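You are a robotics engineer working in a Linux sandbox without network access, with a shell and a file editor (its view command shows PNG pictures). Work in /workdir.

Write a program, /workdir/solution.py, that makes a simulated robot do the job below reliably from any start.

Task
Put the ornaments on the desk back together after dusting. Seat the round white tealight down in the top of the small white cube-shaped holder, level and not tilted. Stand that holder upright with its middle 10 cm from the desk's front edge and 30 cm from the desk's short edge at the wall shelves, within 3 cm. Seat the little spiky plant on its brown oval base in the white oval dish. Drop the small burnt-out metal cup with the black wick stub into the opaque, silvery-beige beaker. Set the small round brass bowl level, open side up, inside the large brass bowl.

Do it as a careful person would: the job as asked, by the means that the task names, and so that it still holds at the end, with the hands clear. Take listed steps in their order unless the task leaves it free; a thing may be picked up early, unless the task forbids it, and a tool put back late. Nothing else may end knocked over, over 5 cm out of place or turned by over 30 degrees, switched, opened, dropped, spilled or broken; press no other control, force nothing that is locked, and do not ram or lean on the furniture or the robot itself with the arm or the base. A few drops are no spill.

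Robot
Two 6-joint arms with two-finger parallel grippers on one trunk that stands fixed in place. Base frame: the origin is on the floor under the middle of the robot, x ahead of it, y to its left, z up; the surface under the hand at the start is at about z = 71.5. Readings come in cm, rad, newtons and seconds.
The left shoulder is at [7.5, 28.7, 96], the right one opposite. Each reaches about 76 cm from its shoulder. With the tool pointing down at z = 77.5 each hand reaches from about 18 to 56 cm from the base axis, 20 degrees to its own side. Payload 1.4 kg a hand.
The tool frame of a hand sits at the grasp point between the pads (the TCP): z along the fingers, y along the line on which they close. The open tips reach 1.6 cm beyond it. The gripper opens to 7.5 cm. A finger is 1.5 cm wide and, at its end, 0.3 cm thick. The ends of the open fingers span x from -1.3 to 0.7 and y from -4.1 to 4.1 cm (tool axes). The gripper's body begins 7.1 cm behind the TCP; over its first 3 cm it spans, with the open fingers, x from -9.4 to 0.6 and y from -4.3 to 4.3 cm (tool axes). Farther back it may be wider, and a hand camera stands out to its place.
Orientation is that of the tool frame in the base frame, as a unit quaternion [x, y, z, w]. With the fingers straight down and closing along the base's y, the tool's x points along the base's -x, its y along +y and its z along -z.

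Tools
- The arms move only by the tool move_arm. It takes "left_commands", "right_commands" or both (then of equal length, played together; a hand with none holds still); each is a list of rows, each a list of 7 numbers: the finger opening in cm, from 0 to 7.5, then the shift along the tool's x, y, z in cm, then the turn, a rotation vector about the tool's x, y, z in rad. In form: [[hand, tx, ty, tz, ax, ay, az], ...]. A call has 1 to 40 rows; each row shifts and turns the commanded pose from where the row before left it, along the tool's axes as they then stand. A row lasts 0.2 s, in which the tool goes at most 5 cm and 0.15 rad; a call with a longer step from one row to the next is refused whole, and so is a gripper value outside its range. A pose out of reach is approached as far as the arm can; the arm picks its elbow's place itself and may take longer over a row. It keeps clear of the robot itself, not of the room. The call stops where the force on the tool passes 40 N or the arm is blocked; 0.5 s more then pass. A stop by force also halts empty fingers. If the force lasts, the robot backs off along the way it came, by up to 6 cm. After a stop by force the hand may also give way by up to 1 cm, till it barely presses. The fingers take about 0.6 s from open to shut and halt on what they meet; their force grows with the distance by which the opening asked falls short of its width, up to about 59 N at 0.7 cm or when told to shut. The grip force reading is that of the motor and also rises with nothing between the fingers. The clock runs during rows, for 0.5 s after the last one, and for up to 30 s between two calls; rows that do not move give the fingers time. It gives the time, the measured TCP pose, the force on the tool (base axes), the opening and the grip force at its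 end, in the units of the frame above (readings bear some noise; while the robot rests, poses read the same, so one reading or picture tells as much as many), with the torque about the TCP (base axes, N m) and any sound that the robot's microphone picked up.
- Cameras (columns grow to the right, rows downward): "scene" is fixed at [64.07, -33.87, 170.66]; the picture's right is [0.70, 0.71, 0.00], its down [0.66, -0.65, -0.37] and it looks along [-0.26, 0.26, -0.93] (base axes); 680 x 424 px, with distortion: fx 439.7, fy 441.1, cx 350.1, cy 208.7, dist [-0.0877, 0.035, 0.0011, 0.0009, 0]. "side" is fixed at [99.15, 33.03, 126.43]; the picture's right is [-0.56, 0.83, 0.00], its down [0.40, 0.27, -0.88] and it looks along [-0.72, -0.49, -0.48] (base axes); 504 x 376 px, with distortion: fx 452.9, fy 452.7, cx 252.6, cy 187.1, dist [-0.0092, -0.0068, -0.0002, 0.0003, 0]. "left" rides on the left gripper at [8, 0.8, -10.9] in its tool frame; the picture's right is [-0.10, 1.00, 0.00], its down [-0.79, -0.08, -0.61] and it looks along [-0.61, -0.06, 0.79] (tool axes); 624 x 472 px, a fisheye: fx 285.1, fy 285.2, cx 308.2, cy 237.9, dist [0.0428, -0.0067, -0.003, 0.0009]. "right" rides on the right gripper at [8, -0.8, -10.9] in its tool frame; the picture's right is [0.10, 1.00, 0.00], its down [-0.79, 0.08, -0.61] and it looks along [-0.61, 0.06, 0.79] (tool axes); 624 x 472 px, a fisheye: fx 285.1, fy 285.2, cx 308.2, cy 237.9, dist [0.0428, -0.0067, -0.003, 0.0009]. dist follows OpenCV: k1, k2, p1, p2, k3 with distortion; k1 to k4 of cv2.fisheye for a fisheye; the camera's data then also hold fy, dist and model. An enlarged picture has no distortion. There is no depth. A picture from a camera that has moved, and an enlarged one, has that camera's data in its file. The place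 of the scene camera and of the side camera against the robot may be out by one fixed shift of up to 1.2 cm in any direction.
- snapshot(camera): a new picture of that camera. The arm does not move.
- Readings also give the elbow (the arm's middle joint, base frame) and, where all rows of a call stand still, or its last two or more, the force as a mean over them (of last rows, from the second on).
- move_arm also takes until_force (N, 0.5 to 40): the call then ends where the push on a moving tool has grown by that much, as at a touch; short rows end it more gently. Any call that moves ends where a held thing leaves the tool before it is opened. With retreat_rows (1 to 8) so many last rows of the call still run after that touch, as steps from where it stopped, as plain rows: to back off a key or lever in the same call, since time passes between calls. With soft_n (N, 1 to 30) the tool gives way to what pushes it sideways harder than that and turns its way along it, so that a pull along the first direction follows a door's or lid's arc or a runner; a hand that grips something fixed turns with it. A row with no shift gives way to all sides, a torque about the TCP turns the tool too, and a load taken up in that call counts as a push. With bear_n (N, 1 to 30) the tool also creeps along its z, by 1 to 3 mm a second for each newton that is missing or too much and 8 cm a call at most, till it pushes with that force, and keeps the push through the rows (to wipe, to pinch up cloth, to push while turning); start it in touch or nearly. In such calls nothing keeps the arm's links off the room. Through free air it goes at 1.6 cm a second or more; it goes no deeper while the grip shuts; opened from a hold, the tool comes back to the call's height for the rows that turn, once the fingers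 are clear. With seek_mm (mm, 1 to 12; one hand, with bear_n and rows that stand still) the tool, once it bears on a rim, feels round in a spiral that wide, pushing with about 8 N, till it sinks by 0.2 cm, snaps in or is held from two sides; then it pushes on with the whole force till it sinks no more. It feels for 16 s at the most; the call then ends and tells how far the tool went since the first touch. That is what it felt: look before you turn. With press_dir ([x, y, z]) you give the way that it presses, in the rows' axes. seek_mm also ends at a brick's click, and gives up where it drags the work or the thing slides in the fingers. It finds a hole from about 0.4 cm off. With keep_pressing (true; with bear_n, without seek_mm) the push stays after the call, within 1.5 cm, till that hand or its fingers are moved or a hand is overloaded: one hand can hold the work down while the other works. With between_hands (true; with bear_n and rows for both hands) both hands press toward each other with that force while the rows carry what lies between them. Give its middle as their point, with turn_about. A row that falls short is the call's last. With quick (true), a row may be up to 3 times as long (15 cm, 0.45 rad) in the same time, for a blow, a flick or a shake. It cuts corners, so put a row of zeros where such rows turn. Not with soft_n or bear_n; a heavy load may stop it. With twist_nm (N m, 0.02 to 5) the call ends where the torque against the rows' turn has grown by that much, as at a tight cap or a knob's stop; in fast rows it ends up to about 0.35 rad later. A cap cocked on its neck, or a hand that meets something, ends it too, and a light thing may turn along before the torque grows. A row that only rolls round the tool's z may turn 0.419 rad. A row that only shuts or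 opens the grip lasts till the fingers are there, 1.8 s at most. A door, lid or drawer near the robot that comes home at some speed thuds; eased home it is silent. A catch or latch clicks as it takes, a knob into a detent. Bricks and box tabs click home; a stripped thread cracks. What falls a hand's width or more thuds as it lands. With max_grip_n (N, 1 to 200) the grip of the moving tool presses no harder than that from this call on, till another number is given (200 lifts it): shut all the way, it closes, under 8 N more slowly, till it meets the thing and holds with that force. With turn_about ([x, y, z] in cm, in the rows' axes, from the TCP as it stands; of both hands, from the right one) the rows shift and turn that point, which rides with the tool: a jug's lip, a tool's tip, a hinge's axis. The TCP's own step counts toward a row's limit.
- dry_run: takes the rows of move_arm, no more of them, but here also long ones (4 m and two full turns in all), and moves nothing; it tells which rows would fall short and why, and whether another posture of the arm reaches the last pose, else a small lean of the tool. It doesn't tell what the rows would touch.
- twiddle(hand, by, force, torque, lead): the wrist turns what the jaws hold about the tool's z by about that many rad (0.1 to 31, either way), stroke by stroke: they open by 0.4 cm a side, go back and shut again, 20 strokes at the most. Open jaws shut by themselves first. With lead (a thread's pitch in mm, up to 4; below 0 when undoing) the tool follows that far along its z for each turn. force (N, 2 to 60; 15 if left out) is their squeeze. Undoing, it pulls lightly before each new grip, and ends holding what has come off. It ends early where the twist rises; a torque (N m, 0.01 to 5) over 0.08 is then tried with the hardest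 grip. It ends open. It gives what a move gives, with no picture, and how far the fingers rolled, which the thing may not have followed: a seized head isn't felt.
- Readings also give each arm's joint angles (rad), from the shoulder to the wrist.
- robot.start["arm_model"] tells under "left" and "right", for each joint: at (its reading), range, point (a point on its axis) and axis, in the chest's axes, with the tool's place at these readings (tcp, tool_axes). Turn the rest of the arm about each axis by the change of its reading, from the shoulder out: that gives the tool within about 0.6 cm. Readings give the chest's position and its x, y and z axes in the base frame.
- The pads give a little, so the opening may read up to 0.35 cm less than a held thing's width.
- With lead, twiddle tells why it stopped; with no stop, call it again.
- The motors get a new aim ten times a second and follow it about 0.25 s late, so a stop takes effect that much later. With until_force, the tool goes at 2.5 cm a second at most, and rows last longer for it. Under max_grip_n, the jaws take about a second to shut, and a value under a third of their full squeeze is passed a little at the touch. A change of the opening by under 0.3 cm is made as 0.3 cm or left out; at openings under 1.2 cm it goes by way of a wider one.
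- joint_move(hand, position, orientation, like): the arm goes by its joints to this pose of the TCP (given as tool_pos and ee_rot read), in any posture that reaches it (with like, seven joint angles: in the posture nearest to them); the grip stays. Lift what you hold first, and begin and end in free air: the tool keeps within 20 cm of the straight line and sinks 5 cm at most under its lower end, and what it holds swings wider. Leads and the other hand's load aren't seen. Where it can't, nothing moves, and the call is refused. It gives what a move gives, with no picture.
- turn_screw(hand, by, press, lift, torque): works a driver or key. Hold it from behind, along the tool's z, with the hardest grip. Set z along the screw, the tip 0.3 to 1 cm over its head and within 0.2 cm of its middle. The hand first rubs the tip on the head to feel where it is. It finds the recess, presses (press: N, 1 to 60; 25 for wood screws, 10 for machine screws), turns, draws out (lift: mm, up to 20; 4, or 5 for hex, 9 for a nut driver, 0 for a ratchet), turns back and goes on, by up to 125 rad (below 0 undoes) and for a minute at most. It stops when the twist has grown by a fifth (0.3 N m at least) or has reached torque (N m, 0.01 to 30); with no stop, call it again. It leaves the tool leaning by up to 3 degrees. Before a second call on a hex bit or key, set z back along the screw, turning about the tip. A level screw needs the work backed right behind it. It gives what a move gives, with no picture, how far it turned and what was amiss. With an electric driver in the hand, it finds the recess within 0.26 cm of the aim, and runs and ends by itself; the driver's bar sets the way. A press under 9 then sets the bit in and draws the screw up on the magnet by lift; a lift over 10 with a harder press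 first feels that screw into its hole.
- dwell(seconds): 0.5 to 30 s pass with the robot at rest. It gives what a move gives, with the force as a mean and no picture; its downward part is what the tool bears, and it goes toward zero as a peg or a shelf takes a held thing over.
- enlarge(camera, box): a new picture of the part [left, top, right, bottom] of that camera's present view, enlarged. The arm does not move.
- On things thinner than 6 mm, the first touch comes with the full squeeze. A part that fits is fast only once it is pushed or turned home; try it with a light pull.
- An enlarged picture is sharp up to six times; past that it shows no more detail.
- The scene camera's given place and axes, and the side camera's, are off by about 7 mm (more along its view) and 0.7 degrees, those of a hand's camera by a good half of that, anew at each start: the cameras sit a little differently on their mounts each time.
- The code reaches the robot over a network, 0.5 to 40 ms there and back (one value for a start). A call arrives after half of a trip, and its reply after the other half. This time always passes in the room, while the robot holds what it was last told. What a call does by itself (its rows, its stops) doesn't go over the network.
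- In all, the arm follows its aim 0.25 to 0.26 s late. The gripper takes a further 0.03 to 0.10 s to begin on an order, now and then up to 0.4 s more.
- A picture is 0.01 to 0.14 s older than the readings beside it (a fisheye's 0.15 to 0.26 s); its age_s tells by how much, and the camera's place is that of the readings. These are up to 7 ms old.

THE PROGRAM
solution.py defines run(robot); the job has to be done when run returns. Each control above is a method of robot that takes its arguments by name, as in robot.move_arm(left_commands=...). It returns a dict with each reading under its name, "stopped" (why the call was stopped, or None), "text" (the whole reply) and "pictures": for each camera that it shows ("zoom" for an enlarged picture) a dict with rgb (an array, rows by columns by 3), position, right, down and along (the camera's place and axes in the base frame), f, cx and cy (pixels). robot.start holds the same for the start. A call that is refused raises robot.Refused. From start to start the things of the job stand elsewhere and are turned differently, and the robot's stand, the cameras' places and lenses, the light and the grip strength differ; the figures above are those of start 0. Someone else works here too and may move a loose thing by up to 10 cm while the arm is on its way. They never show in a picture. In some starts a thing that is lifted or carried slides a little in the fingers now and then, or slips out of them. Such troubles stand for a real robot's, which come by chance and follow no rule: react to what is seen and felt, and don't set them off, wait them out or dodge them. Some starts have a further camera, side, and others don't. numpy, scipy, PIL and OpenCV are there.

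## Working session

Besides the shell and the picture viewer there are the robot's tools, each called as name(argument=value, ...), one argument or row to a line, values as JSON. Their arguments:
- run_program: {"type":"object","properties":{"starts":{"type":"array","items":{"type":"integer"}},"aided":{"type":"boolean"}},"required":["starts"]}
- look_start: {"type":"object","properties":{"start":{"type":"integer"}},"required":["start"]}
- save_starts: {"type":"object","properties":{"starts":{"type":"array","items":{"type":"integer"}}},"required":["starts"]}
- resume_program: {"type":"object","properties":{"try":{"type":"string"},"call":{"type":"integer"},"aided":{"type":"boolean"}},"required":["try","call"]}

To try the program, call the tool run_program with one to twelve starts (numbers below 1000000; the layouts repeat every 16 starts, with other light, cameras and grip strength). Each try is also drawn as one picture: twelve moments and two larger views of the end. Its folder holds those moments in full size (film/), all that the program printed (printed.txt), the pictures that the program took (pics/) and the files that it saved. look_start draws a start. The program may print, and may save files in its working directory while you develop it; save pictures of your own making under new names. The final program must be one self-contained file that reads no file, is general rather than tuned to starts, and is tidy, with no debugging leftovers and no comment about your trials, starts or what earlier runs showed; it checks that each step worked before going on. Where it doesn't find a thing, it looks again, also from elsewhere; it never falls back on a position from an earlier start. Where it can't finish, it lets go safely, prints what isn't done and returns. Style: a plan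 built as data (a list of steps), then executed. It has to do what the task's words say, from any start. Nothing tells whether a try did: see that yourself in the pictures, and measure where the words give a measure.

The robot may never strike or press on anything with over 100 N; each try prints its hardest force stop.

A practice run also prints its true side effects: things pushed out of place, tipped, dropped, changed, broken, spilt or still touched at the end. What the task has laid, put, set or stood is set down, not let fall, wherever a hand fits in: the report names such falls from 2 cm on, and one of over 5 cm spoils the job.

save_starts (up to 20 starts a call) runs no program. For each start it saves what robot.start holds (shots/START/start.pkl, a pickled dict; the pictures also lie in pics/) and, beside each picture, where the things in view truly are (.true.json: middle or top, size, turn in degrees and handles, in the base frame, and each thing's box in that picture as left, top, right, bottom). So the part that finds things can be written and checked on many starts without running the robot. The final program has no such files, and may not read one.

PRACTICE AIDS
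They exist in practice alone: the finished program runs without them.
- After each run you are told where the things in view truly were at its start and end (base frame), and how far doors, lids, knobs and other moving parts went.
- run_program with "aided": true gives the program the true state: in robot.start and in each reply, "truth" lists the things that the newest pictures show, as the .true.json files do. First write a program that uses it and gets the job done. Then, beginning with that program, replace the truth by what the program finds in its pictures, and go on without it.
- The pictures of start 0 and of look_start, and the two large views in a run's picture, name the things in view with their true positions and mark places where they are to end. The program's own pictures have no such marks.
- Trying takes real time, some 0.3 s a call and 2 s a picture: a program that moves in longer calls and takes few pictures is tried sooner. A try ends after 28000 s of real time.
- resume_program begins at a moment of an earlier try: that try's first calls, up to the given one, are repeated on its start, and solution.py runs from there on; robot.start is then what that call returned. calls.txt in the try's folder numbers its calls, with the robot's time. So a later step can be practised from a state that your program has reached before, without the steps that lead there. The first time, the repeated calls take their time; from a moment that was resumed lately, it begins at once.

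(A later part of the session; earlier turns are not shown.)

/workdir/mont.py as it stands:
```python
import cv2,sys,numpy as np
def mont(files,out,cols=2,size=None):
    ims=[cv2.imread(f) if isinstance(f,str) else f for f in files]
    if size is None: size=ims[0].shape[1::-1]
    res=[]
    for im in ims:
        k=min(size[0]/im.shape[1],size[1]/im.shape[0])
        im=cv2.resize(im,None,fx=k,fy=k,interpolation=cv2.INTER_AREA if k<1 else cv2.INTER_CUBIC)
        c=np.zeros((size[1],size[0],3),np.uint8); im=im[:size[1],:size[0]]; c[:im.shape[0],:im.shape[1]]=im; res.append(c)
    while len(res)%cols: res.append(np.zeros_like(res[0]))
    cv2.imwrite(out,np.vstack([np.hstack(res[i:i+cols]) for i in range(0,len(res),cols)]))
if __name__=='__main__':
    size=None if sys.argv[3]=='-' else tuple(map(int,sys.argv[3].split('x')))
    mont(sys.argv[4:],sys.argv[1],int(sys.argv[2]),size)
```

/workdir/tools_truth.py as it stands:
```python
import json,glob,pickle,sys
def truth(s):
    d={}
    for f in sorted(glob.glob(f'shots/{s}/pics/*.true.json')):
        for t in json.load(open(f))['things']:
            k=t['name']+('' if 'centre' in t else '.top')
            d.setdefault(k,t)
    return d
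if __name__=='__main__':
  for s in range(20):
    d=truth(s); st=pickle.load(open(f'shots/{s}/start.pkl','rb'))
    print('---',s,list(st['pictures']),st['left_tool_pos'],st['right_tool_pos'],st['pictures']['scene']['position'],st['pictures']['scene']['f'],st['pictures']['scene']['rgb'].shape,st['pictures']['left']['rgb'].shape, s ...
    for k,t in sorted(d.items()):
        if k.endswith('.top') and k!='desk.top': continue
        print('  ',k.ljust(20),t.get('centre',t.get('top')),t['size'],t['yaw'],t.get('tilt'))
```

```bash
cd /workdir; ls; ls dev; wc -l dev/*.py; cat dev/p1_geom.py
```

```text
dev
mont.py
pics
runs
shots
solution.py
start0
tools_truth.py
common.py
exp_base.py
p1_geom.py
p2_vision.py
p3_survey.py
t1.py
t2.py
t3.py
t4.py
t5.py
t6.py
t7.py
v0.py
v1.py
views.pkl
   26 dev/common.py
   31 dev/exp_base.py
  243 dev/p1_geom.py
  231 dev/p2_vision.py
  165 dev/p3_survey.py
   13 dev/t1.py
   17 dev/t2.py
   32 dev/t3.py
   26 dev/t4.py
   52 dev/t5.py
   12 dev/t6.py
   21 dev/t7.py
   37 dev/v0.py
   65 dev/v1.py
  971 total
"""Put the ornaments on the desk back together.

The fixed camera maps the desk. A hand's camera is matched against that map before every close
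move, which gives the hand's true pose and notices things that were moved. The job is the list
PLAN; each step is checked by sight and repeated if it does not hold.

Lengths are in cm, angles in rad, poses are 4 x 4 matrices in the frame of the map.
"""
from dataclasses import dataclass, field
from functools import cached_property
from itertools import product

import cv2
import numpy as np
from scipy.spatial.transform import Rotation

DESK_Z = 71.5
UP = np.array([0.0, 0.0, 1.0])
DEG = np.pi / 180


class Trouble(Exception):
    """What was seen or felt does not agree with what the step expects."""


# ---------------------------------------------------------------- geometry

def turn(vector):
    return Rotation.from_rotvec(vector).as_matrix()


def turn_vector(matrix):
    return Rotation.from_matrix(matrix).as_rotvec()


def pose(position=(0, 0, 0), rotation=np.eye(3)):
    position, rotation = np.asarray(position, float), np.asarray(rotation, float)
    out = np.zeros(np.broadcast_shapes(position.shape[:-1], rotation.shape[:-2]) + (4, 4))
    out[..., :3, :3], out[..., :3, 3], out[..., 3, 3] = rotation, position, 1
    return out


def standing(x, y, z, yaw=0.0):
    return pose([x, y, z], turn(yaw * UP))


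def inverse(placed):
    back = np.swapaxes(placed[..., :3, :3], -1, -2)
    return pose(-(back @ placed[..., :3, 3:])[..., 0], back)


def carry(placed, points):
    """Points given in a pose's own frame, seen from outside."""
    points = np.asarray(points, float)
    if placed.ndim == 2:
        return points @ placed[:3, :3].T + placed[:3, 3]
    return points @ np.swapaxes(placed[..., :3, :3], -1, -2) + placed[..., None, :3, 3]


def shifted(placed, shift):
    out = placed.copy()
    out[..., :3, 3] += shift
    return out


def nudged(placed, change, pivot):
    """A pose shifted by change[:3] and turned by change[3:] about a point."""
    return pose(pivot + change[:3], turn(change[3:])) @ pose(-pivot) @ placed


def yaw_of(placed):
    return np.arctan2(placed[1, 0], placed[0, 0])


def tilt_of(placed):
    return np.arccos(np.clip(placed[2, 2], -1, 1))


def length(vectors):
    return np.linalg.norm(vectors, axis=-1)


def unit(vectors):
    return vectors / (length(vectors)[..., None] + 1e-12)


def wrap(angle):
    return (angle + np.pi) % (2 * np.pi) - np.pi


# ---------------------------------------------------------------- the things

@dataclass
class Shape:
    """An upright body made of level rings (half length, half width, height), foot first."""
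    wall: list
    rims: list = field(default_factory=list)      # rings that show as lines from above
    hollow: list = field(default_factory=list)    # inner rings, floor first
    marks: list = field(default_factory=list)     # rings that show inside the hollow
    power: float = 2                              # 2 is round or oval, more is squarer
    symmetry: float = 0                           # turn after which it looks the same; 0: any
    tuft: "Shape" = None
    offset: float = 0                             # of the rings' middle along x

    @property
    def height(self):
        return self.wall[-1][2]

    @property
    def floor(self):
        return self.hollow[0][2]

    @property
    def radius(self):
        return max(ring[0] for ring in self.wall) * 2 ** (0.5 - 1 / self.power)

    def ring(self, a, b, z, count=48):
        angle = (np.arange(count) + 0.5) * 2 * np.pi / count
        c, s = np.cos(angle), np.sin(angle)
        k = (abs(c) ** self.power + abs(s) ** self.power) ** (-1 / self.power)
        return np.c_[self.offset + a * c * k, b * s * k, np.full(count, z)]

    def beyond(self, rings, points):
        """Level distance of points outside a stack of rings; negative inside."""
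        a, b, z = np.transpose(rings)
        x, y = abs(points[..., 0] - self.offset), abs(points[..., 1])
        a, b = np.interp(points[..., 2], z, a), np.interp(points[..., 2], z, b)
        size = ((x / a) ** self.power + (y / b) ** self.power) ** (1 / self.power) + 1e-9
        slope = np.hypot((x / a / size) ** (self.power - 1) / a, (y / b / size) ** (self.power - 1) / b)
        return np.maximum((size - 1) / (slope + 1e-9), -b)

    def distance(self, points):
        """Rough distance of points from the material; negative within it."""
        side, above = self.beyond(self.wall, points), points[..., 2] - self.height
        if self.hollow:
            side = np.maximum(side, np.minimum(-self.beyond(self.hollow, points), points[..., 2] - self.floor))
        above = np.maximum(above, self.wall[0][2] - points[..., 2])
        gap = np.where((side > 0) & (above > 0), np.hypot(side, above), np.maximum(side, above))
        return np.minimum(gap, self.tuft.distance(points)) if self.tuft else gap

    @cached_property
    def skin(self):
        """Points of the wall in rows by height, with their outward normals."""
        a, b, z = np.transpose(self.wall)
        levels = np.linspace(z[0], z[-1], max(4, int(2.5 * (z[-1] - z[0]))))
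        grid = np.array([self.ring(np.interp(h, z, a), np.interp(h, z, b), h) for h in levels])
        around = np.roll(grid, -1, 1) - np.roll(grid, 1, 1)
        return grid, unit(np.cross(around, np.gradient(grid, axis=0)))

    def outline(self, eye):
        """Points on the lines seen from eye, and the lines' directions there."""
        grid, normals = self.skin
        facing = (normals * unit(eye - grid)).sum(-1)
        points, tangents = [], []
        for after, step in ((np.roll(facing, -1, 1), np.roll(grid, -1, 1) - grid),
                            (np.r_[facing[1:], facing[-1:]], np.r_[grid[1:], grid[-1:]] - grid)):
            flips = facing * after < 0
            share = facing[flips] / (facing[flips] - after[flips])
            points.append(grid[flips] + share[:, None] * step[flips])
            tangents.append(unit(np.cross(normals[flips], eye - points[-1])))
        for ring in [self.wall[0]] + self.rims + self.marks:
            line = self.ring(*ring)
            shown = facing[0] > 0.1 if ring is self.wall[0] else np.ones(len(line), bool)
            if ring in self.marks:
                exits = line + (eye - line) * (self.height - ring[2]) / max(eye[2] - ring[2], 1e-3)
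                shown = self.beyond(self.hollow, exits) < -0.12
            points.append(line[shown])
            tangents.append(unit(np.roll(line, -1, 0) - np.roll(line, 1, 0))[shown])
        return np.vstack(points), np.vstack(tangents)

    def hides(self, points, eye):
        """Which points lie behind the body."""
        ways = unit(eye - points)
        nearest = ((UP * self.height / 2 - points) * ways).sum(1)
        span = np.hypot(self.radius, self.height) * np.linspace(-1, 1, 48)
        path = points[:, None] + np.maximum(nearest[:, None] + span, 0.15)[..., None] * ways[:, None]
        low = (path[..., 2] < self.height) & (path[..., 2] > 0)
        inside = self.beyond(self.wall, path) < 0.1
        if not self.hollow:
            return (inside & low).any(1)
        return ((inside[:, 1:] != inside[:, :-1]) & low[:, 1:]).any(1)


class DeskShape:
    """The desk's front edge (along -y) and its short edge (along x), from their corner."""
    THICKNESS = 2.5

    def outline(self, eye):
        points, tangents = [], []
        for along, reach, face_shows in ((np.array([0, -1.0, 0]), 100, eye[0] < 0),
                                         (np.array([1.0, 0, 0]), 38, eye[1] > 0)):
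            points.append(np.arange(1.0, reach)[:, None] * along - UP * self.THICKNESS * face_shows)
            tangents.append(np.tile(along, (reach - 1, 1)))
        return np.vstack(points), np.vstack(tangents)


SHAPES = {
    "tealight": Shape(wall=[(1.86, 1.86, 0), (1.89, 1.89, 1.5)], rims=[(1.88, 1.88, 1.5)],
                      hollow=[(1.84, 1.84, 1.27), (1.85, 1.85, 1.5)], marks=[(1.84, 1.84, 1.27)]),
    "burnt-out cup": Shape(wall=[(1.85, 1.85, 0), (1.87, 1.87, 1.5)], rims=[(1.85, 1.85, 1.5)],
                           hollow=[(1.8, 1.8, 0.05), (1.82, 1.82, 1.5)], marks=[(0.55, 0.55, 0.15)]),
    "holder": Shape(wall=[(2.25, 2.25, 0), (2.6, 2.6, 6.0)], rims=[(2.6, 2.6, 5.9), (2.24, 2.24, 5.93)],
                    hollow=[(2.1, 2.1, 3.8), (2.24, 2.24, 6.0)], marks=[(2.1, 2.1, 3.9)],
                    power=18, symmetry=np.pi / 2),
    "plant": Shape(wall=[(3.8, 1.8, 0), (4.8, 2.55, 1.5), (5.1, 2.75, 3.0), (5.3, 2.9, 4.5), (5.0, 2.45, 5.6),
                         (2.6, 1.4, 6.5), (0.3, 0.2, 7.0)], symmetry=np.pi, offset=-0.1,
                   tuft=Shape(wall=[(0.7, 0.7, 6.0), (1.2, 1.2, 8.5), (2.8, 2.8, 11.5)], offset=3.0)),
    "dish": Shape(wall=[(6.1, 3.5, 0), (8.5, 4.65, 2.0), (9.7, 5.35, 4.0), (9.85, 5.35, 5.45)],
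                  rims=[(9.85, 5.35, 5.45), (9.5, 5.1, 5.5)],
                  hollow=[(5.0, 2.75, 0.6), (7.9, 4.2, 2.2), (9.2, 4.95, 4.0), (9.5, 5.1, 5.5)], symmetry=np.pi),
    "beaker": Shape(wall=[(3.2, 3.2, 0), (4.0, 4.0, 1.5), (4.2, 4.2, 4.0), (4.16, 4.16, 7.0), (3.97, 3.97, 9.5)],
                    rims=[(3.97, 3.97, 9.5), (3.7, 3.7, 9.5)], hollow=[(3.4, 3.4, 1.1), (3.7, 3.7, 9.5)]),
    "small bowl": Shape(wall=[(2.8, 2.8, 0), (5.2, 5.2, 1.3), (6.4, 6.4, 2.7), (7.0, 7.0, 4.0), (7.5, 7.5, 5.35)],
                        rims=[(7.5, 7.5, 5.35)],
                        hollow=[(2.7, 2.7, 0.3), (5.1, 5.1, 1.5), (6.25, 6.25, 2.8), (7.3, 7.3, 5.35)]),
    "large bowl": Shape(wall=[(3.9, 3.9, 0), (7.5, 7.5, 1.8), (9.2, 9.2, 3.8), (10.15, 10.15, 5.7), (10.55, 10.55, 7.5)],
                        rims=[(10.55, 10.55, 7.5)],
                        hollow=[(3.8, 3.8, 0.4), (7.3, 7.3, 2.1), (9.0, 9.0, 3.9), (9.9, 9.9, 5.7), (10.3, 10.3, 7.5)]),
    "desk": DeskShape(),
}

# One finger as slices (z, least x, greatest x, thickness) in the tool frame, tip first.
FINGER = np.array([(1.6, -0.8, 0.7, 0.3), (0.0, -2.4, 0.7, 0.55), (-1.5, -3.8, 0.7, 0.95),
                   (-3.0, -5.6, 0.7, 1.55), (-4.4, -9.4, 0.7, 2.3), (-6.0, -9.4, 0.7, 2.3)])


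def finger_points(gap, side):
    z = np.linspace(FINGER[0, 0], FINGER[-1, 0], 9)
    low, high, thick = (np.interp(-z, -FINGER[:, 0], column) for column in FINGER.T[1:])
    return np.array([(low[i] + share * (high[i] - low[i]), side * (gap / 2 + outer * thick[i]), z[i])
                     for i, share, outer in product(range(len(z)), (0, 0.5, 1), (0, 1))])


BODY_POINTS = np.array(list(product(np.linspace(-9.4, 0.6, 5), np.linspace(-4.3, 4.3, 5), (-6.6, -9.0))))
REAR_POINTS = np.array(list(product((7.3, 9.0, 10.7), (-2.2, 0, 2.2), (-10.3, -13.0)))
                       + list(product((1.5, 4.5), (-1, 1), (-11.7,)))
                       + list(product((-8.0, -4.3, -0.6), (-3.5, 3.5), (-14.0, -19.0))))


def hand_points(gap):
    return np.vstack([finger_points(gap, -1), finger_points(gap, 1), BODY_POINTS, REAR_POINTS])
```

```bash
cd /workdir; cat dev/p2_vision.py
```

```text
# ---------------------------------------------------------------- pictures

def look_up(image, pixels):
    """Interpolated values of an image at any array of pixel places; zero outside."""
    flat = np.asarray(pixels, np.float32).reshape(-1, 2)
    padded = np.vstack([flat, np.zeros((1024 - len(flat) % 1024, 2), np.float32)]).reshape(-1, 1024, 2)
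    values = cv2.remap(image, padded, None, cv2.INTER_LINEAR)
    return values.reshape((-1,) + image.shape[2:])[:len(flat)].reshape(pixels.shape[:-1] + image.shape[2:])


def blur(image, sigma):
    return cv2.GaussianBlur(image, (0, 0), sigma)


class Edges:
    """The gradients of an image, and how strong one must be to stand out of the grain."""

    def __init__(self, rgb):
        smooth = blur(rgb.astype(np.float32), 0.9)
        self.dx, self.dy = cv2.Sobel(smooth, -1, 1, 0) / 8, cv2.Sobel(smooth, -1, 0, 1) / 8
        self.power = (self.dx ** 2 + self.dy ** 2).mean(-1)
        lit = (smooth.max(-1) < 245) & (smooth.min(-1) > 60)
        self.grain = np.clip(2.5 * np.sqrt(np.percentile(self.power[lit], 30)), 1.0, 3.0) if lit.any() else 2.0
        self.blurred = {}

    @cached_property
    def directions(self):
        """Edge directions as doubled angles, nearly of length one whatever the contrast."""
        doubled = np.dstack([(self.dx ** 2 - self.dy ** 2).mean(-1), 2 * (self.dx * self.dy).mean(-1)])
        return doubled / (cv2.dilate(self.power, np.ones((3, 3))) + self.grain ** 2)[..., None]

    def widened(self, sigma):
        if sigma not in self.blurred:
            self.blurred[sigma] = blur(self.directions, sigma) * sigma
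        return self.blurred[sigma]

    def across(self, pixels, normals, reach):
        """Offsets along the normals at which edges run the right way, and their weights."""
        steps = np.arange(-reach - 1, reach + 1.5)
        places = pixels[:, None] + steps[:, None] * normals[:, None]
        dx, dy = look_up(self.dx, places), look_up(self.dy, places)
        nx, ny = normals[:, 0, None, None], normals[:, 1, None, None]
        right = np.sqrt(((dx * nx + dy * ny) ** 2).mean(-1))
        wrong = np.sqrt(((dy * nx - dx * ny) ** 2).mean(-1))[:, 1:-1]
        before, here, after = right[:, :-2], right[:, 1:-1], right[:, 2:]
        peak = (here > before) & (here >= after)
        offsets = steps[1:-1] + peak * 0.5 * (before - after) / np.minimum(before - 2 * here + after, -1e-6)
        strength = np.maximum(here - 1.5 * wrong, 0) ** 2
        return offsets, peak * strength / (strength + self.grain ** 2)


def doubled_angle(normals):
    return np.c_[normals[:, 0] ** 2 - normals[:, 1] ** 2, 2 * normals[:, 0] * normals[:, 1]]


class Picture:
    """One picture with its lens. Points are given in the camera's own frame."""

    def __init__(self, data):
        self.rgb = data["rgb"]
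        axes = np.array([data["right"], data["down"], data["along"]], float).T
        self.stated_pose = pose(data["position"], Rotation.from_matrix(axes).as_matrix())
        self.focal = np.array([data["f"], data.get("fy", data["f"])])
        self.middle = np.array([data["cx"], data["cy"]])
        self.distortion = data.get("dist")
        self.fisheye = data.get("model") == "fisheye"
        self.free = np.zeros(self.rgb.shape[:2], np.uint8)
        self.free[3:-3, 3:-3] = 1
        if self.fisheye:
            dark = cv2.morphologyEx((self.rgb.max(-1) < 12).astype(np.uint8), cv2.MORPH_OPEN, np.ones((7, 7)))
            self.free[cv2.dilate(dark, np.ones((11, 11))) > 0] = 0

    @cached_property
    def edges(self):
        return Edges(self.rgb)

    def project(self, points):
        if self.fisheye:
            off = length(points[..., :2]) + 1e-9
            angle = np.minimum(np.arctan2(off, points[..., 2]), 1.6)
            flat = points[..., :2] * (angle * np.polyval([*self.distortion[::-1], 1], angle ** 2) / off)[..., None]
        else:
            flat = np.clip(points[..., :2] / np.maximum(points[..., 2:], 1e-3), -4, 4)
            if self.distortion is not None:
                k1, k2, p1, p2, k3 = self.distortion
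                x, y = flat[..., 0], flat[..., 1]
                r = x * x + y * y
                flat = np.stack([x * k + 2 * p1 * x * y + p2 * (r + 2 * x * x),
                                 y * k + 2 * p2 * x * y + p1 * (r + 2 * y * y)], -1)
        return flat * self.focal + self.middle

    def shows(self, pixels):
        return look_up(self.free, pixels) > 0

    def cover(self, points):
        """Leave out the part of the picture that a body with these points takes up."""
        pixels = self.project(points[points[:, 2] > 0.5])
        hull = cv2.convexHull(pixels.round().astype(np.int32))
        cv2.fillConvexPoly(self.free, hull, 0)
        cv2.polylines(self.free, [hull], True, 0, max(2, int(0.03 * self.focal[0])))


@dataclass
class Line:
    """The visible outline of one thing in one picture, in the thing's frame."""
    name: str
    picture: Picture
    points: np.ndarray
    tangents: np.ndarray
    weights: np.ndarray


class View:
    """Pictures from one camera pose, and the matching of outlines against them."""

    def __init__(self, pictures, camera):
        self.pictures, self.camera = pictures, camera

    def pixels(self, picture, points):
        return picture.project(carry(inverse(self.camera), points))

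    def colours(self, points):
        """Colours at points of the room, from the last picture that shows each; NaN if none."""
        out = np.full(points.shape, np.nan, np.float32)
        for picture in self.pictures:
            pixels = self.pixels(picture, points)
            shown = picture.shows(pixels)
            out[shown] = look_up(picture.rgb, pixels[shown])
        return out

    def unhidden(self, points, places, own=None):
        free = np.ones(len(points), bool)
        for name, placed in places.items():
            if name not in (own, "desk"):
                back = inverse(placed)
                free &= ~SHAPES[name].hides(carry(back, points), carry(back, self.camera[:3, 3]))
        return free

    def lines(self, name, places):
        """A thing's outline, each part in the last picture that shows it."""
        placed = places[name]
        points, tangents = SHAPES[name].outline(carry(inverse(placed), self.camera[:3, 3]))
        left = self.unhidden(carry(placed, points), places, name)
        found = []
        for picture in reversed(self.pictures):
            pixels = self.pixels(picture, carry(placed, points))
            take = left & picture.shows(pixels)
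            if take.any():
                crowd = (length(pixels[take, None] - pixels[take]) < 2.5).sum(1)
                found.append(Line(name, picture, points[take], tangents[take], 1 / crowd))
            left &= ~take
        return found

    def trace(self, line, placed):
        """A line's points in the room, their pixels and normals, and pixels per cm of shift."""
        points = carry(placed, line.points)
        pixels = self.pixels(line.picture, points)
        slope = np.stack([(self.pixels(line.picture, points + step) - pixels) / 0.01
                          for step in 0.01 * np.eye(3)], -1)
        along = unit((slope @ (line.tangents @ placed[:3, :3].T)[..., None])[..., 0])
        return points, pixels, np.c_[-along[:, 1], along[:, 0]], slope

    def support(self, name, places):
        """The share of a thing's visible outline that has edges under it, and the visible share."""
        total = backed = shown = 0.0
        for line in self.lines(name, places):
            _, pixels, normals, _ = self.trace(line, places[name])
            offsets, weights = line.picture.edges.across(pixels, normals, 2)
            backed += line.weights @ (weights * np.exp(-(offsets / 2.2) ** 4)).max(1)
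            total += line.weights.sum()
            shown += len(line.points)
        whole = len(SHAPES[name].outline(carry(inverse(places[name]), self.camera[:3, 3]))[0])
        return backed / max(total, 1e-9), shown / whole

    def search(self, lines, places, spread, pivot, effort=1.0):
        """The joint shift and turn of these lines that best brings them onto edges."""
        random = np.random.default_rng(0)
        traced = [(line, *self.trace(line, places[line.name])) for line in lines]
        best = np.zeros((1, 6))
        for count, scale, sigma, keep in ((3000, 1.0, 4.0, 30), (1500, 0.35, 2.8, 12), (600, 0.12, 1.6, 1)):
            count = int(count * effort)
            tries = best[random.integers(len(best), size=count)] + scale * random.normal(size=(count, 6))
            tries[:len(best)] = best
            changes, score = tries * spread, np.zeros(count)
            for line, points, pixels, normals, slope in traced:
                motion = np.concatenate([slope, np.cross((points - pivot)[:, None], slope)], -1)
                moved = pixels + (changes @ motion.reshape(-1, 6).T).reshape(count, -1, 2)
                wanted = doubled_angle(normals) * line.weights[:, None]
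                score += look_up(line.picture.edges.widened(sigma), moved).reshape(count, -1) @ wanted.ravel()
            best = tries[np.argsort(0.1 * (tries ** 2).sum(1) - score)[:keep]]
        return best[0] * spread

    def fit(self, places, spreads, camera_spread=None, pivot=None, reaches=(7, 5, 4, 3, 3, 2)):
        """Adjust the things named in spreads, and the camera about pivot, to the edges.

        A spread holds the expected error of three shifts and three turns; 0 keeps one fixed.
        """
        lines = [line for name in spreads for line in self.lines(name, places)]
        slots = {name: slice(6 * i + 6, 6 * i + 12) for i, name in enumerate(spreads)}
        pivot = self.camera[:3, 3].copy() if pivot is None else pivot
        prior = np.concatenate([np.zeros(6) if camera_spread is None else camera_spread, *spreads.values()])
        stiffness, total = 1 / np.maximum(prior, 1e-6) ** 2, np.zeros(len(prior))
        for reach in reaches if lines else ():
            rows, found = [], []
            for line in lines:
                points, pixels, normals, slope = self.trace(line, places[line.name])
                push = (normals[:, None] @ slope)[:, 0]
                row = np.zeros((len(points), len(prior)))
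                row[:, :6] = -np.c_[push, np.cross(points - pivot, push)]
                row[:, slots[line.name]] = np.c_[push, np.cross(points - places[line.name][:3, 3], push)]
                rows.append(row)
                found.append((*line.picture.edges.across(pixels, normals, reach), line.weights))
            rows, change = np.vstack(rows), np.zeros(len(prior))
            offsets, strengths, weights = map(np.concatenate, zip(*found))
            for _ in range(5):
                pull = strengths * np.exp(-0.5 * ((offsets - (rows @ change)[:, None]) / (0.45 * reach)) ** 2)
                mass = pull.sum(1) + 1e-9
                weighted = rows.T * (0.3 * weights * mass / (mass + 0.2))
                change = np.linalg.solve(weighted @ rows + np.diag(stiffness),
                                         weighted @ ((pull * offsets).sum(1) / mass) - stiffness * total)
            total += change
            self.camera = nudged(self.camera, change[:6], pivot)
            for name, slot in slots.items():
                places[name] = nudged(places[name], change[slot], places[name][:3, 3])


def spread_of(level=0.0, height=0.0, tilt=0.0, yaw=0.0):
    return np.array([level, level, height, tilt, tilt, yaw])
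```

```bash
cd /workdir; cat dev/p3_survey.py; cat dev/common.py; cat dev/t7.py; cat dev/t4.py
```

```text
# ---------------------------------------------------------------- finding things

CONTAINERS = {"tealight": "holder", "plant": "dish", "burnt-out cup": "beaker", "small bowl": "large bowl"}
SEARCH_ORDER = ["large bowl", "dish", "beaker", "holder", "small bowl", "plant", "burnt-out cup", "tealight"]
WORK_AREA = (15.0, 75.0, -65.0, 60.0)             # least and greatest x and y within the arms' reach

# Brightness and warmth (1 - blue / red) of a thing's top, relative to the desk's colour.
LOOKS = {"tealight": ((0.5, 1.4), (-0.2, 0.15)), "burnt-out cup": ((0.35, 1.4), (-0.2, 0.15)),
         "holder": ((0.25, 1.3), (-0.25, 0.15)), "dish": ((0.25, 1.3), (-0.25, 0.6)),
         "beaker": ((0.1, 0.85), (0.1, 0.55)), "plant": ((0.1, 0.65), (0.25, 0.8)),
         "small bowl": ((0.25, 1.1), (0.13, 0.55)), "large bowl": ((0.25, 1.1), (0.13, 0.55))}


class Overhead:
    """A view redrawn as seen from straight above, where level rims keep their shape."""

    def __init__(self, view, per_cm, area=WORK_AREA):
        self.eye, self.per_cm, self.origin = view.camera[:3, 3], per_cm, np.array(area[::2])
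        x, y = np.meshgrid(np.arange(*area[:2], 1 / per_cm), np.arange(*area[2:], 1 / per_cm))
        rgb = view.colours(np.dstack([x, y, np.full(x.shape, DESK_Z)]))
        shown = cv2.erode(np.isfinite(rgb[..., 0]).astype(np.uint8), np.ones((9, 9)))
        self.rgb = np.nan_to_num(rgb)
        self.directions = blur(Edges(self.rgb).directions * shown[..., None], 1.2)

    def matches(self, points, tangents, weights, height, yaws, count, apart):
        """The best places (x, y, yaw) for a level line drawing at this height above the desk."""
        scale = (self.eye[2] - DESK_Z) / (self.eye[2] - DESK_Z - height)
        half = int(length(points[:, :2]).max() * scale * self.per_cm) + 2
        scores = []
        for yaw in yaws:
            spin = turn(yaw * UP)[:2, :2]
            column, row = (half + points[:, :2] @ spin.T * scale * self.per_cm).round().astype(int).T
            stencil = np.zeros((2 * half + 1, 2 * half + 1, 2), np.float32)
            np.add.at(stencil, (row, column), -doubled_angle(tangents[:, :2] @ spin.T) * weights[:, None])
            scores.append(sum(cv2.filter2D(self.directions[..., i], -1, stencil[..., i], borderType=cv2.BORDER_CONSTANT)
                              for i in (0, 1)))
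        best, which = np.max(scores, 0), np.argmax(scores, 0)
        found = []
        for _ in range(count):
            row, column = np.unravel_index(best.argmax(), best.shape)
            seen_at = self.origin + np.array([column, row]) / self.per_cm
            found.append((*(self.eye[:2] + (seen_at - self.eye[:2]) / scale), yaws[which[row, column]]))
            cv2.circle(best, (int(column), int(row)), int(apart * self.per_cm), -1e9, -1)
        return found


def median_colour(view, points):
    colours = view.colours(points)
    colours = colours[np.isfinite(colours[:, 0])]
    return np.median(colours, 0) + 1 if len(colours) else np.full(3, np.nan)


def find_desk(view):
    """The pose of the corner where the front edge meets the short edge at the shelves."""
    front, side = np.arange(-60, 15, 0.5), np.arange(-12, 35, 0.5)
    points = np.r_[np.outer(front, [0, 1]), np.outer(side, [1, 0])]
    tangents = np.r_[np.tile([0, 1], (len(front), 1)), np.tile([1, 0], (len(side), 1))]
    weights = np.r_[np.where(front < 0, 1.0, -2.0), np.where(side > 0, 2.0, -1.0)]
    overhead = Overhead(view, 3, (0.0, 90.0, -70.0, 80.0))
    strip = np.outer(np.arange(-50.0, -1), [0, 1, 0])
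    best, found = 0.45, None
    for x, y, yaw in overhead.matches(points, tangents, weights, 0, np.arange(-12, 12.1, 1) * DEG, 12, 2.5):
        trial = {"desk": standing(x, y, DESK_Z, yaw)}
        view.fit(trial, {"desk": spread_of(1, yaw=2 * DEG)}, reaches=(4, 3, 2))
        top, floor = (view.colours(carry(trial["desk"], strip + [off, 0, 0])).mean(1) for off in (1.2, -1.2))
        backed, shown = view.support("desk", trial)
        corner_shown = np.isfinite(view.colours(carry(trial["desk"], [[12, 0, 0], [0, -8, 0]]))).all()
        score = backed * min(1, 1.3 * np.sum(top > 1.15 * floor) / max(np.isfinite(top).sum(), 20))
        if corner_shown and shown > 0.3 and score > best:
            best, found = score, trial["desk"]
    return found


def desk_colour(view, places):
    grid = np.array(list(product(np.arange(2.0, 26), np.arange(-90.0, -2), [0])))
    return median_colour(view, carry(places["desk"], grid))


def tints(view, points, desk):
    colour = median_colour(view, points) / desk
    return colour.mean(), 1 - colour[2] / colour[0]


def has_dark_middle(view, placed):
    shape = SHAPES["burnt-out cup"]
    middle, around = (median_colour(view, carry(placed, shape.ring(r, r, 0.2))).mean() for r in (0.3, 1.0))
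    return middle < 0.65 * around


def looks_right(view, name, placed, desk):
    shape = SHAPES[name]
    a, b, z = shape.rims[-1] if shape.rims else shape.wall[3]
    top = np.vstack([shape.ring(a * share, b * share, z) for share in (0.5, 0.7, 0.85)])
    if not all(low <= value <= high for value, (low, high) in zip(tints(view, carry(placed, top), desk), LOOKS[name])):
        return False
    return name not in ("tealight", "burnt-out cup") or has_dark_middle(view, placed) == (name == "burnt-out cup")


def with_tuft_turned_right(view, placed, desk):
    """The plant's pose with +x at the end that has the spikes."""
    tuft = SHAPES["plant"].tuft
    points = np.vstack([tuft.ring(r, r, z, 12) for z in np.arange(7, 10.6, 0.5) for r in (0.3, 0.15 * z - 0.6)])

    def spikiness(trial):
        r, g, b = (np.nan_to_num(view.colours(carry(trial, points)), nan=255) / desk + 1e-3).T
        return np.mean((g / r > 0.92) & (b / g < 0.85))

    return max((placed, placed @ standing(0, 0, 0, np.pi)), key=spikiness)


def seated_in(name, placed):
    """The pose of something in the middle of a container's floor."""
    return placed @ pose(UP * SHAPES[name].floor)


def is_in(name, places):
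    """Whether a thing is above the hollow of its container."""
    container = CONTAINERS.get(name)
    if container not in places or name not in places:
        return False
    shape = SHAPES[container]
    foot = carry(inverse(places[container]), places[name][:3, 3])
    return shape.beyond(shape.hollow, np.r_[foot[:2], shape.height]) < -0.5


def collides(name, places):
    """Whether a thing would stand inside another one that is not meant for it."""
    shape = SHAPES[name]
    middle = places[name][:3, 3] + UP * shape.height / 2
    return any(SHAPES[other].beyond(SHAPES[other].wall, carry(inverse(placed), middle)) < 0.5
               for other, placed in places.items() if other not in (name, "desk", CONTAINERS.get(name)))


def find_thing(view, overhead, name, places):
    """The best pose for a thing on the desk or in its container, or None."""
    shape, desk = SHAPES[name], desk_colour(view, places)
    a, b, z = shape.rims[-1] if shape.rims else shape.wall[3]
    rim = np.vstack([shape.ring(*ring, 96) for ring in shape.rims or [(a, b, z)]])
    tangents = unit(np.roll(rim, -1, 0) - np.roll(rim, 1, 0))
    yaws = np.arange(0, shape.symmetry + 1e-6, 0.5 / a)
    guesses = [standing(x, y, DESK_Z, yaw) for x, y, yaw in
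               overhead.matches(rim, tangents, np.ones(len(rim)), z, yaws, 14 if a < 6 else 5, 1.5)]
    container = CONTAINERS.get(name)
    if container in places:
        guesses.append(seated_in(container, places[container]))
    best, found = 0.4, None
    for guess in guesses:
        trial = {**places, name: guess}
        x, y, _ = carry(inverse(places["desk"]), guess[:3, 3])
        if x < -1 or y > 1 or collides(name, trial):
            continue
        if is_in(name, trial):
            trial[name][2, 3] = places[container][2, 3] + SHAPES[container].floor
        freedom = spread_of(0.7, yaw=8 * DEG * bool(shape.symmetry))
        lines, pivot = view.lines(name, trial), guess[:3, 3]
        trial[name] = nudged(trial[name], view.search(lines, trial, freedom, pivot, 0.2), pivot)
        view.fit(trial, {name: freedom}, reaches=(4, 3, 2))
        backed, shown = view.support(name, trial)
        if DEBUG: DEBUG(name, trial, backed, shown, view, desk)
        if shown > 0.4 and backed > best and looks_right(view, name, trial[name], desk):
            best, found = backed, trial[name]
    return with_tuft_turned_right(view, found, desk) if name == "plant" and found is not None else found


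DEBUG = None
import sys,pickle,glob,json,os,time
sys.path[:0]=['/workdir','/workdir/dev']
from mont import mont
from tools_truth import truth as _truth
for f in sorted(glob.glob('/workdir/dev/p[0-9]_*.py')): exec(compile(open(f).read(),f,'exec'))
np.set_printoptions(precision=2,suppress=True,linewidth=200)
NAMES={'tealight':'tealight','spent tealight':'burnt-out cup','tealight holder':'holder','air plant':'plant','oval dish':'dish','candle glass':'beaker','small metal bowl':'small bowl','large metal bowl':'large bowl'}
def true_places(s):
    l=s%16; d={}
    for k in (l,l+16):
        if os.path.exists(f'/workdir/shots/{k}'): d={**_truth(k),**d}
    P={NAMES[k]:standing(*t['centre'][:2],71.5,t['yaw']*DEG) for k,t in d.items() if k in NAMES}
    if 'large bowl' not in P: P['large bowl']=standing(*d['metal bowl.top']['top'][:2],71.5)
    if 'dish' not in P: P['dish']=standing(*d['white dish.top']['top'][:2],71.5,d['white dish.top']['yaw']*DEG)
    c=d['desk.top']['top'] if 'desk.top' in d else [66.5,-35]
    P['desk']=standing(c[0]-42.5,c[1]+75,71.5)
    return P
def draw(view,places,picture=None,k=1,names=None):
    picture=picture or view.pictures[0]; v=View([picture],view.camera)
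    im=picture.rgb[...,::-1].copy(); im[picture.free==0]=im[picture.free==0]*.7+[50,0,0]
    im=cv2.resize(im,None,fx=k,fy=k,interpolation=cv2.INTER_CUBIC)
    for n in names or places:
        for l in v.lines(n,places):
            _,px,nr,_=v.trace(l,places[n]); o,w=picture.edges.across(px,nr,2); s=(w*np.exp(-(o/2.2)**4)).max(1)
            for u,g in zip(px,s): cv2.circle(im,tuple(int(t) for t in ((u+.5)*k-.5).round()),1,(0,200,0) if g>.4 else (0,0,255),-1)
    return im
from common import *
import common
for s in range(1,13):
    L=pickle.load(open(f'runs/005_start{s}/log.pkl','rb'))['log']; T=true_places(s); t=time.time()
    raw=Picture(L[0]['pic']); v=View([raw],raw.stated_pose.copy()); d=find_desk(v)
    if d is None: print(s,'no desk'); continue
    pl={'desk':d}; v=View([Picture(l['pic']) for l in L[1:10]],v.camera); ov=Overhead(v,8); off=d[:2,3]-T['desk'][:2,3]
    rec={}
    def dbg(n,tr,b,sh,view,desk):
        e=length(tr[n][:2,3]-T[n][:2,3]-off); shape=SHAPES[n]; a,bb,z=shape.rims[-1] if shape.rims else shape.wall[3]
        ti=tints(view,carry(tr[n],np.vstack([shape.ring(a*k,bb*k,z) for k in (.5,.7,.85)])),desk)
        rec.setdefault(n,[]).append((e<2,b,sh,ti,looks_right(view,n,tr[n],desk)))
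    common.DEBUG=dbg; out=[]
    for n in SEARCH_ORDER:
        p=find_thing(v,ov,n,pl)
        if p is not None: pl[n]=p
        good=[r for r in rec[n] if r[0]]; bad=[r[1] for r in rec[n] if not r[0] and r[4] and r[2]>.4]
        g=max(good,key=lambda r:r[1]) if good else None
        ok=p is not None and length(p[:2,3]-T[n][:2,3]-off)<2 and (n!='plant' or abs(wrap(yaw_of(p)-yaw_of(T[n])))<.2)
        out.append(f"{n[:5]}{'' if ok else '!!!'} "+(f"{g[1]:.2f}/{max(bad+[0]):.2f} ({g[3][0]:.2f},{g[3][1]:.2f})" if g else 'none'))
    print(s,off.round(1),' '.join(out),round(time.time()-t,1))
from common import *
import itertools
def handview(l):
    h=l['tag']; p=Picture(l['pic']); tool=pose(l['read'][h+'_tool_pos'],Rotation.from_quat(l['read'][h+'_ee_rot']).as_matrix())
    M=inverse(p.stated_pose)@tool; g=l['read'][h+'_finger_gap']
    for pts in (finger_points(g,-1),finger_points(g,1),np.vstack([BODY_POINTS*[1,1.3,1],[[0,-3,-16],[0,3,-16]]])): p.cover(carry(M,pts))
    return View([p],p.stated_pose.copy()),tool
if __name__=='__main__':
  out=[];ims=[]
  for run,s in [('003',0),('004',0)]+[('005',s) for s in range(1,13)]:
    L=pickle.load(open(f'runs/{run}_start{s}/log.pkl','rb'))['log']; P=true_places(s); res=[]
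    for l in L:
        if l['tag'] not in ('left','right'): continue
        v,tool=handview(l); pl=dict(P); t=time.time(); piv=tool[:3,3]
        lines=[x for n in pl for x in v.lines(n,pl)]
        if not lines: continue
        ch=v.search(lines,pl,spread_of(.7,.7,3*DEG,3*DEG),piv); v.camera=nudged(v.camera,-ch,piv)
        v.fit(pl,{n:spread_of(.04,0,0,.01*(n!='desk')) for n in pl},spread_of(1,1,3*DEG,3*DEG),piv)
        E=v.camera@inverse(v.pictures[0].stated_pose); sup={n:v.support(n,pl) for n in pl}
        m=np.average([a for a,b in sup.values()],weights=[b for a,b in sup.values()])
        res.append((l['tag'][0],carry(E,piv)-piv,turn_vector(E[:3,:3])/DEG,round(m,2)))
        out.append((s,v.camera,l,m))
        if run=='005' and s in(3,8) : ims.append(draw(v,pl))
    if run=='005': print(s,' | '.join(f'{r[0]} {r[1].round(1)} {r[2].round(1)} {r[3]}' for r in (res[0],res[2],res[-3],res[-1])),round(time.time()-t,2))
  pickle.dump(out,open('dev/views.pkl','wb'))
  mont([ims[i] for i in (0,2,4,7,11,13)],'pics/a.png',3,(520,394))
```

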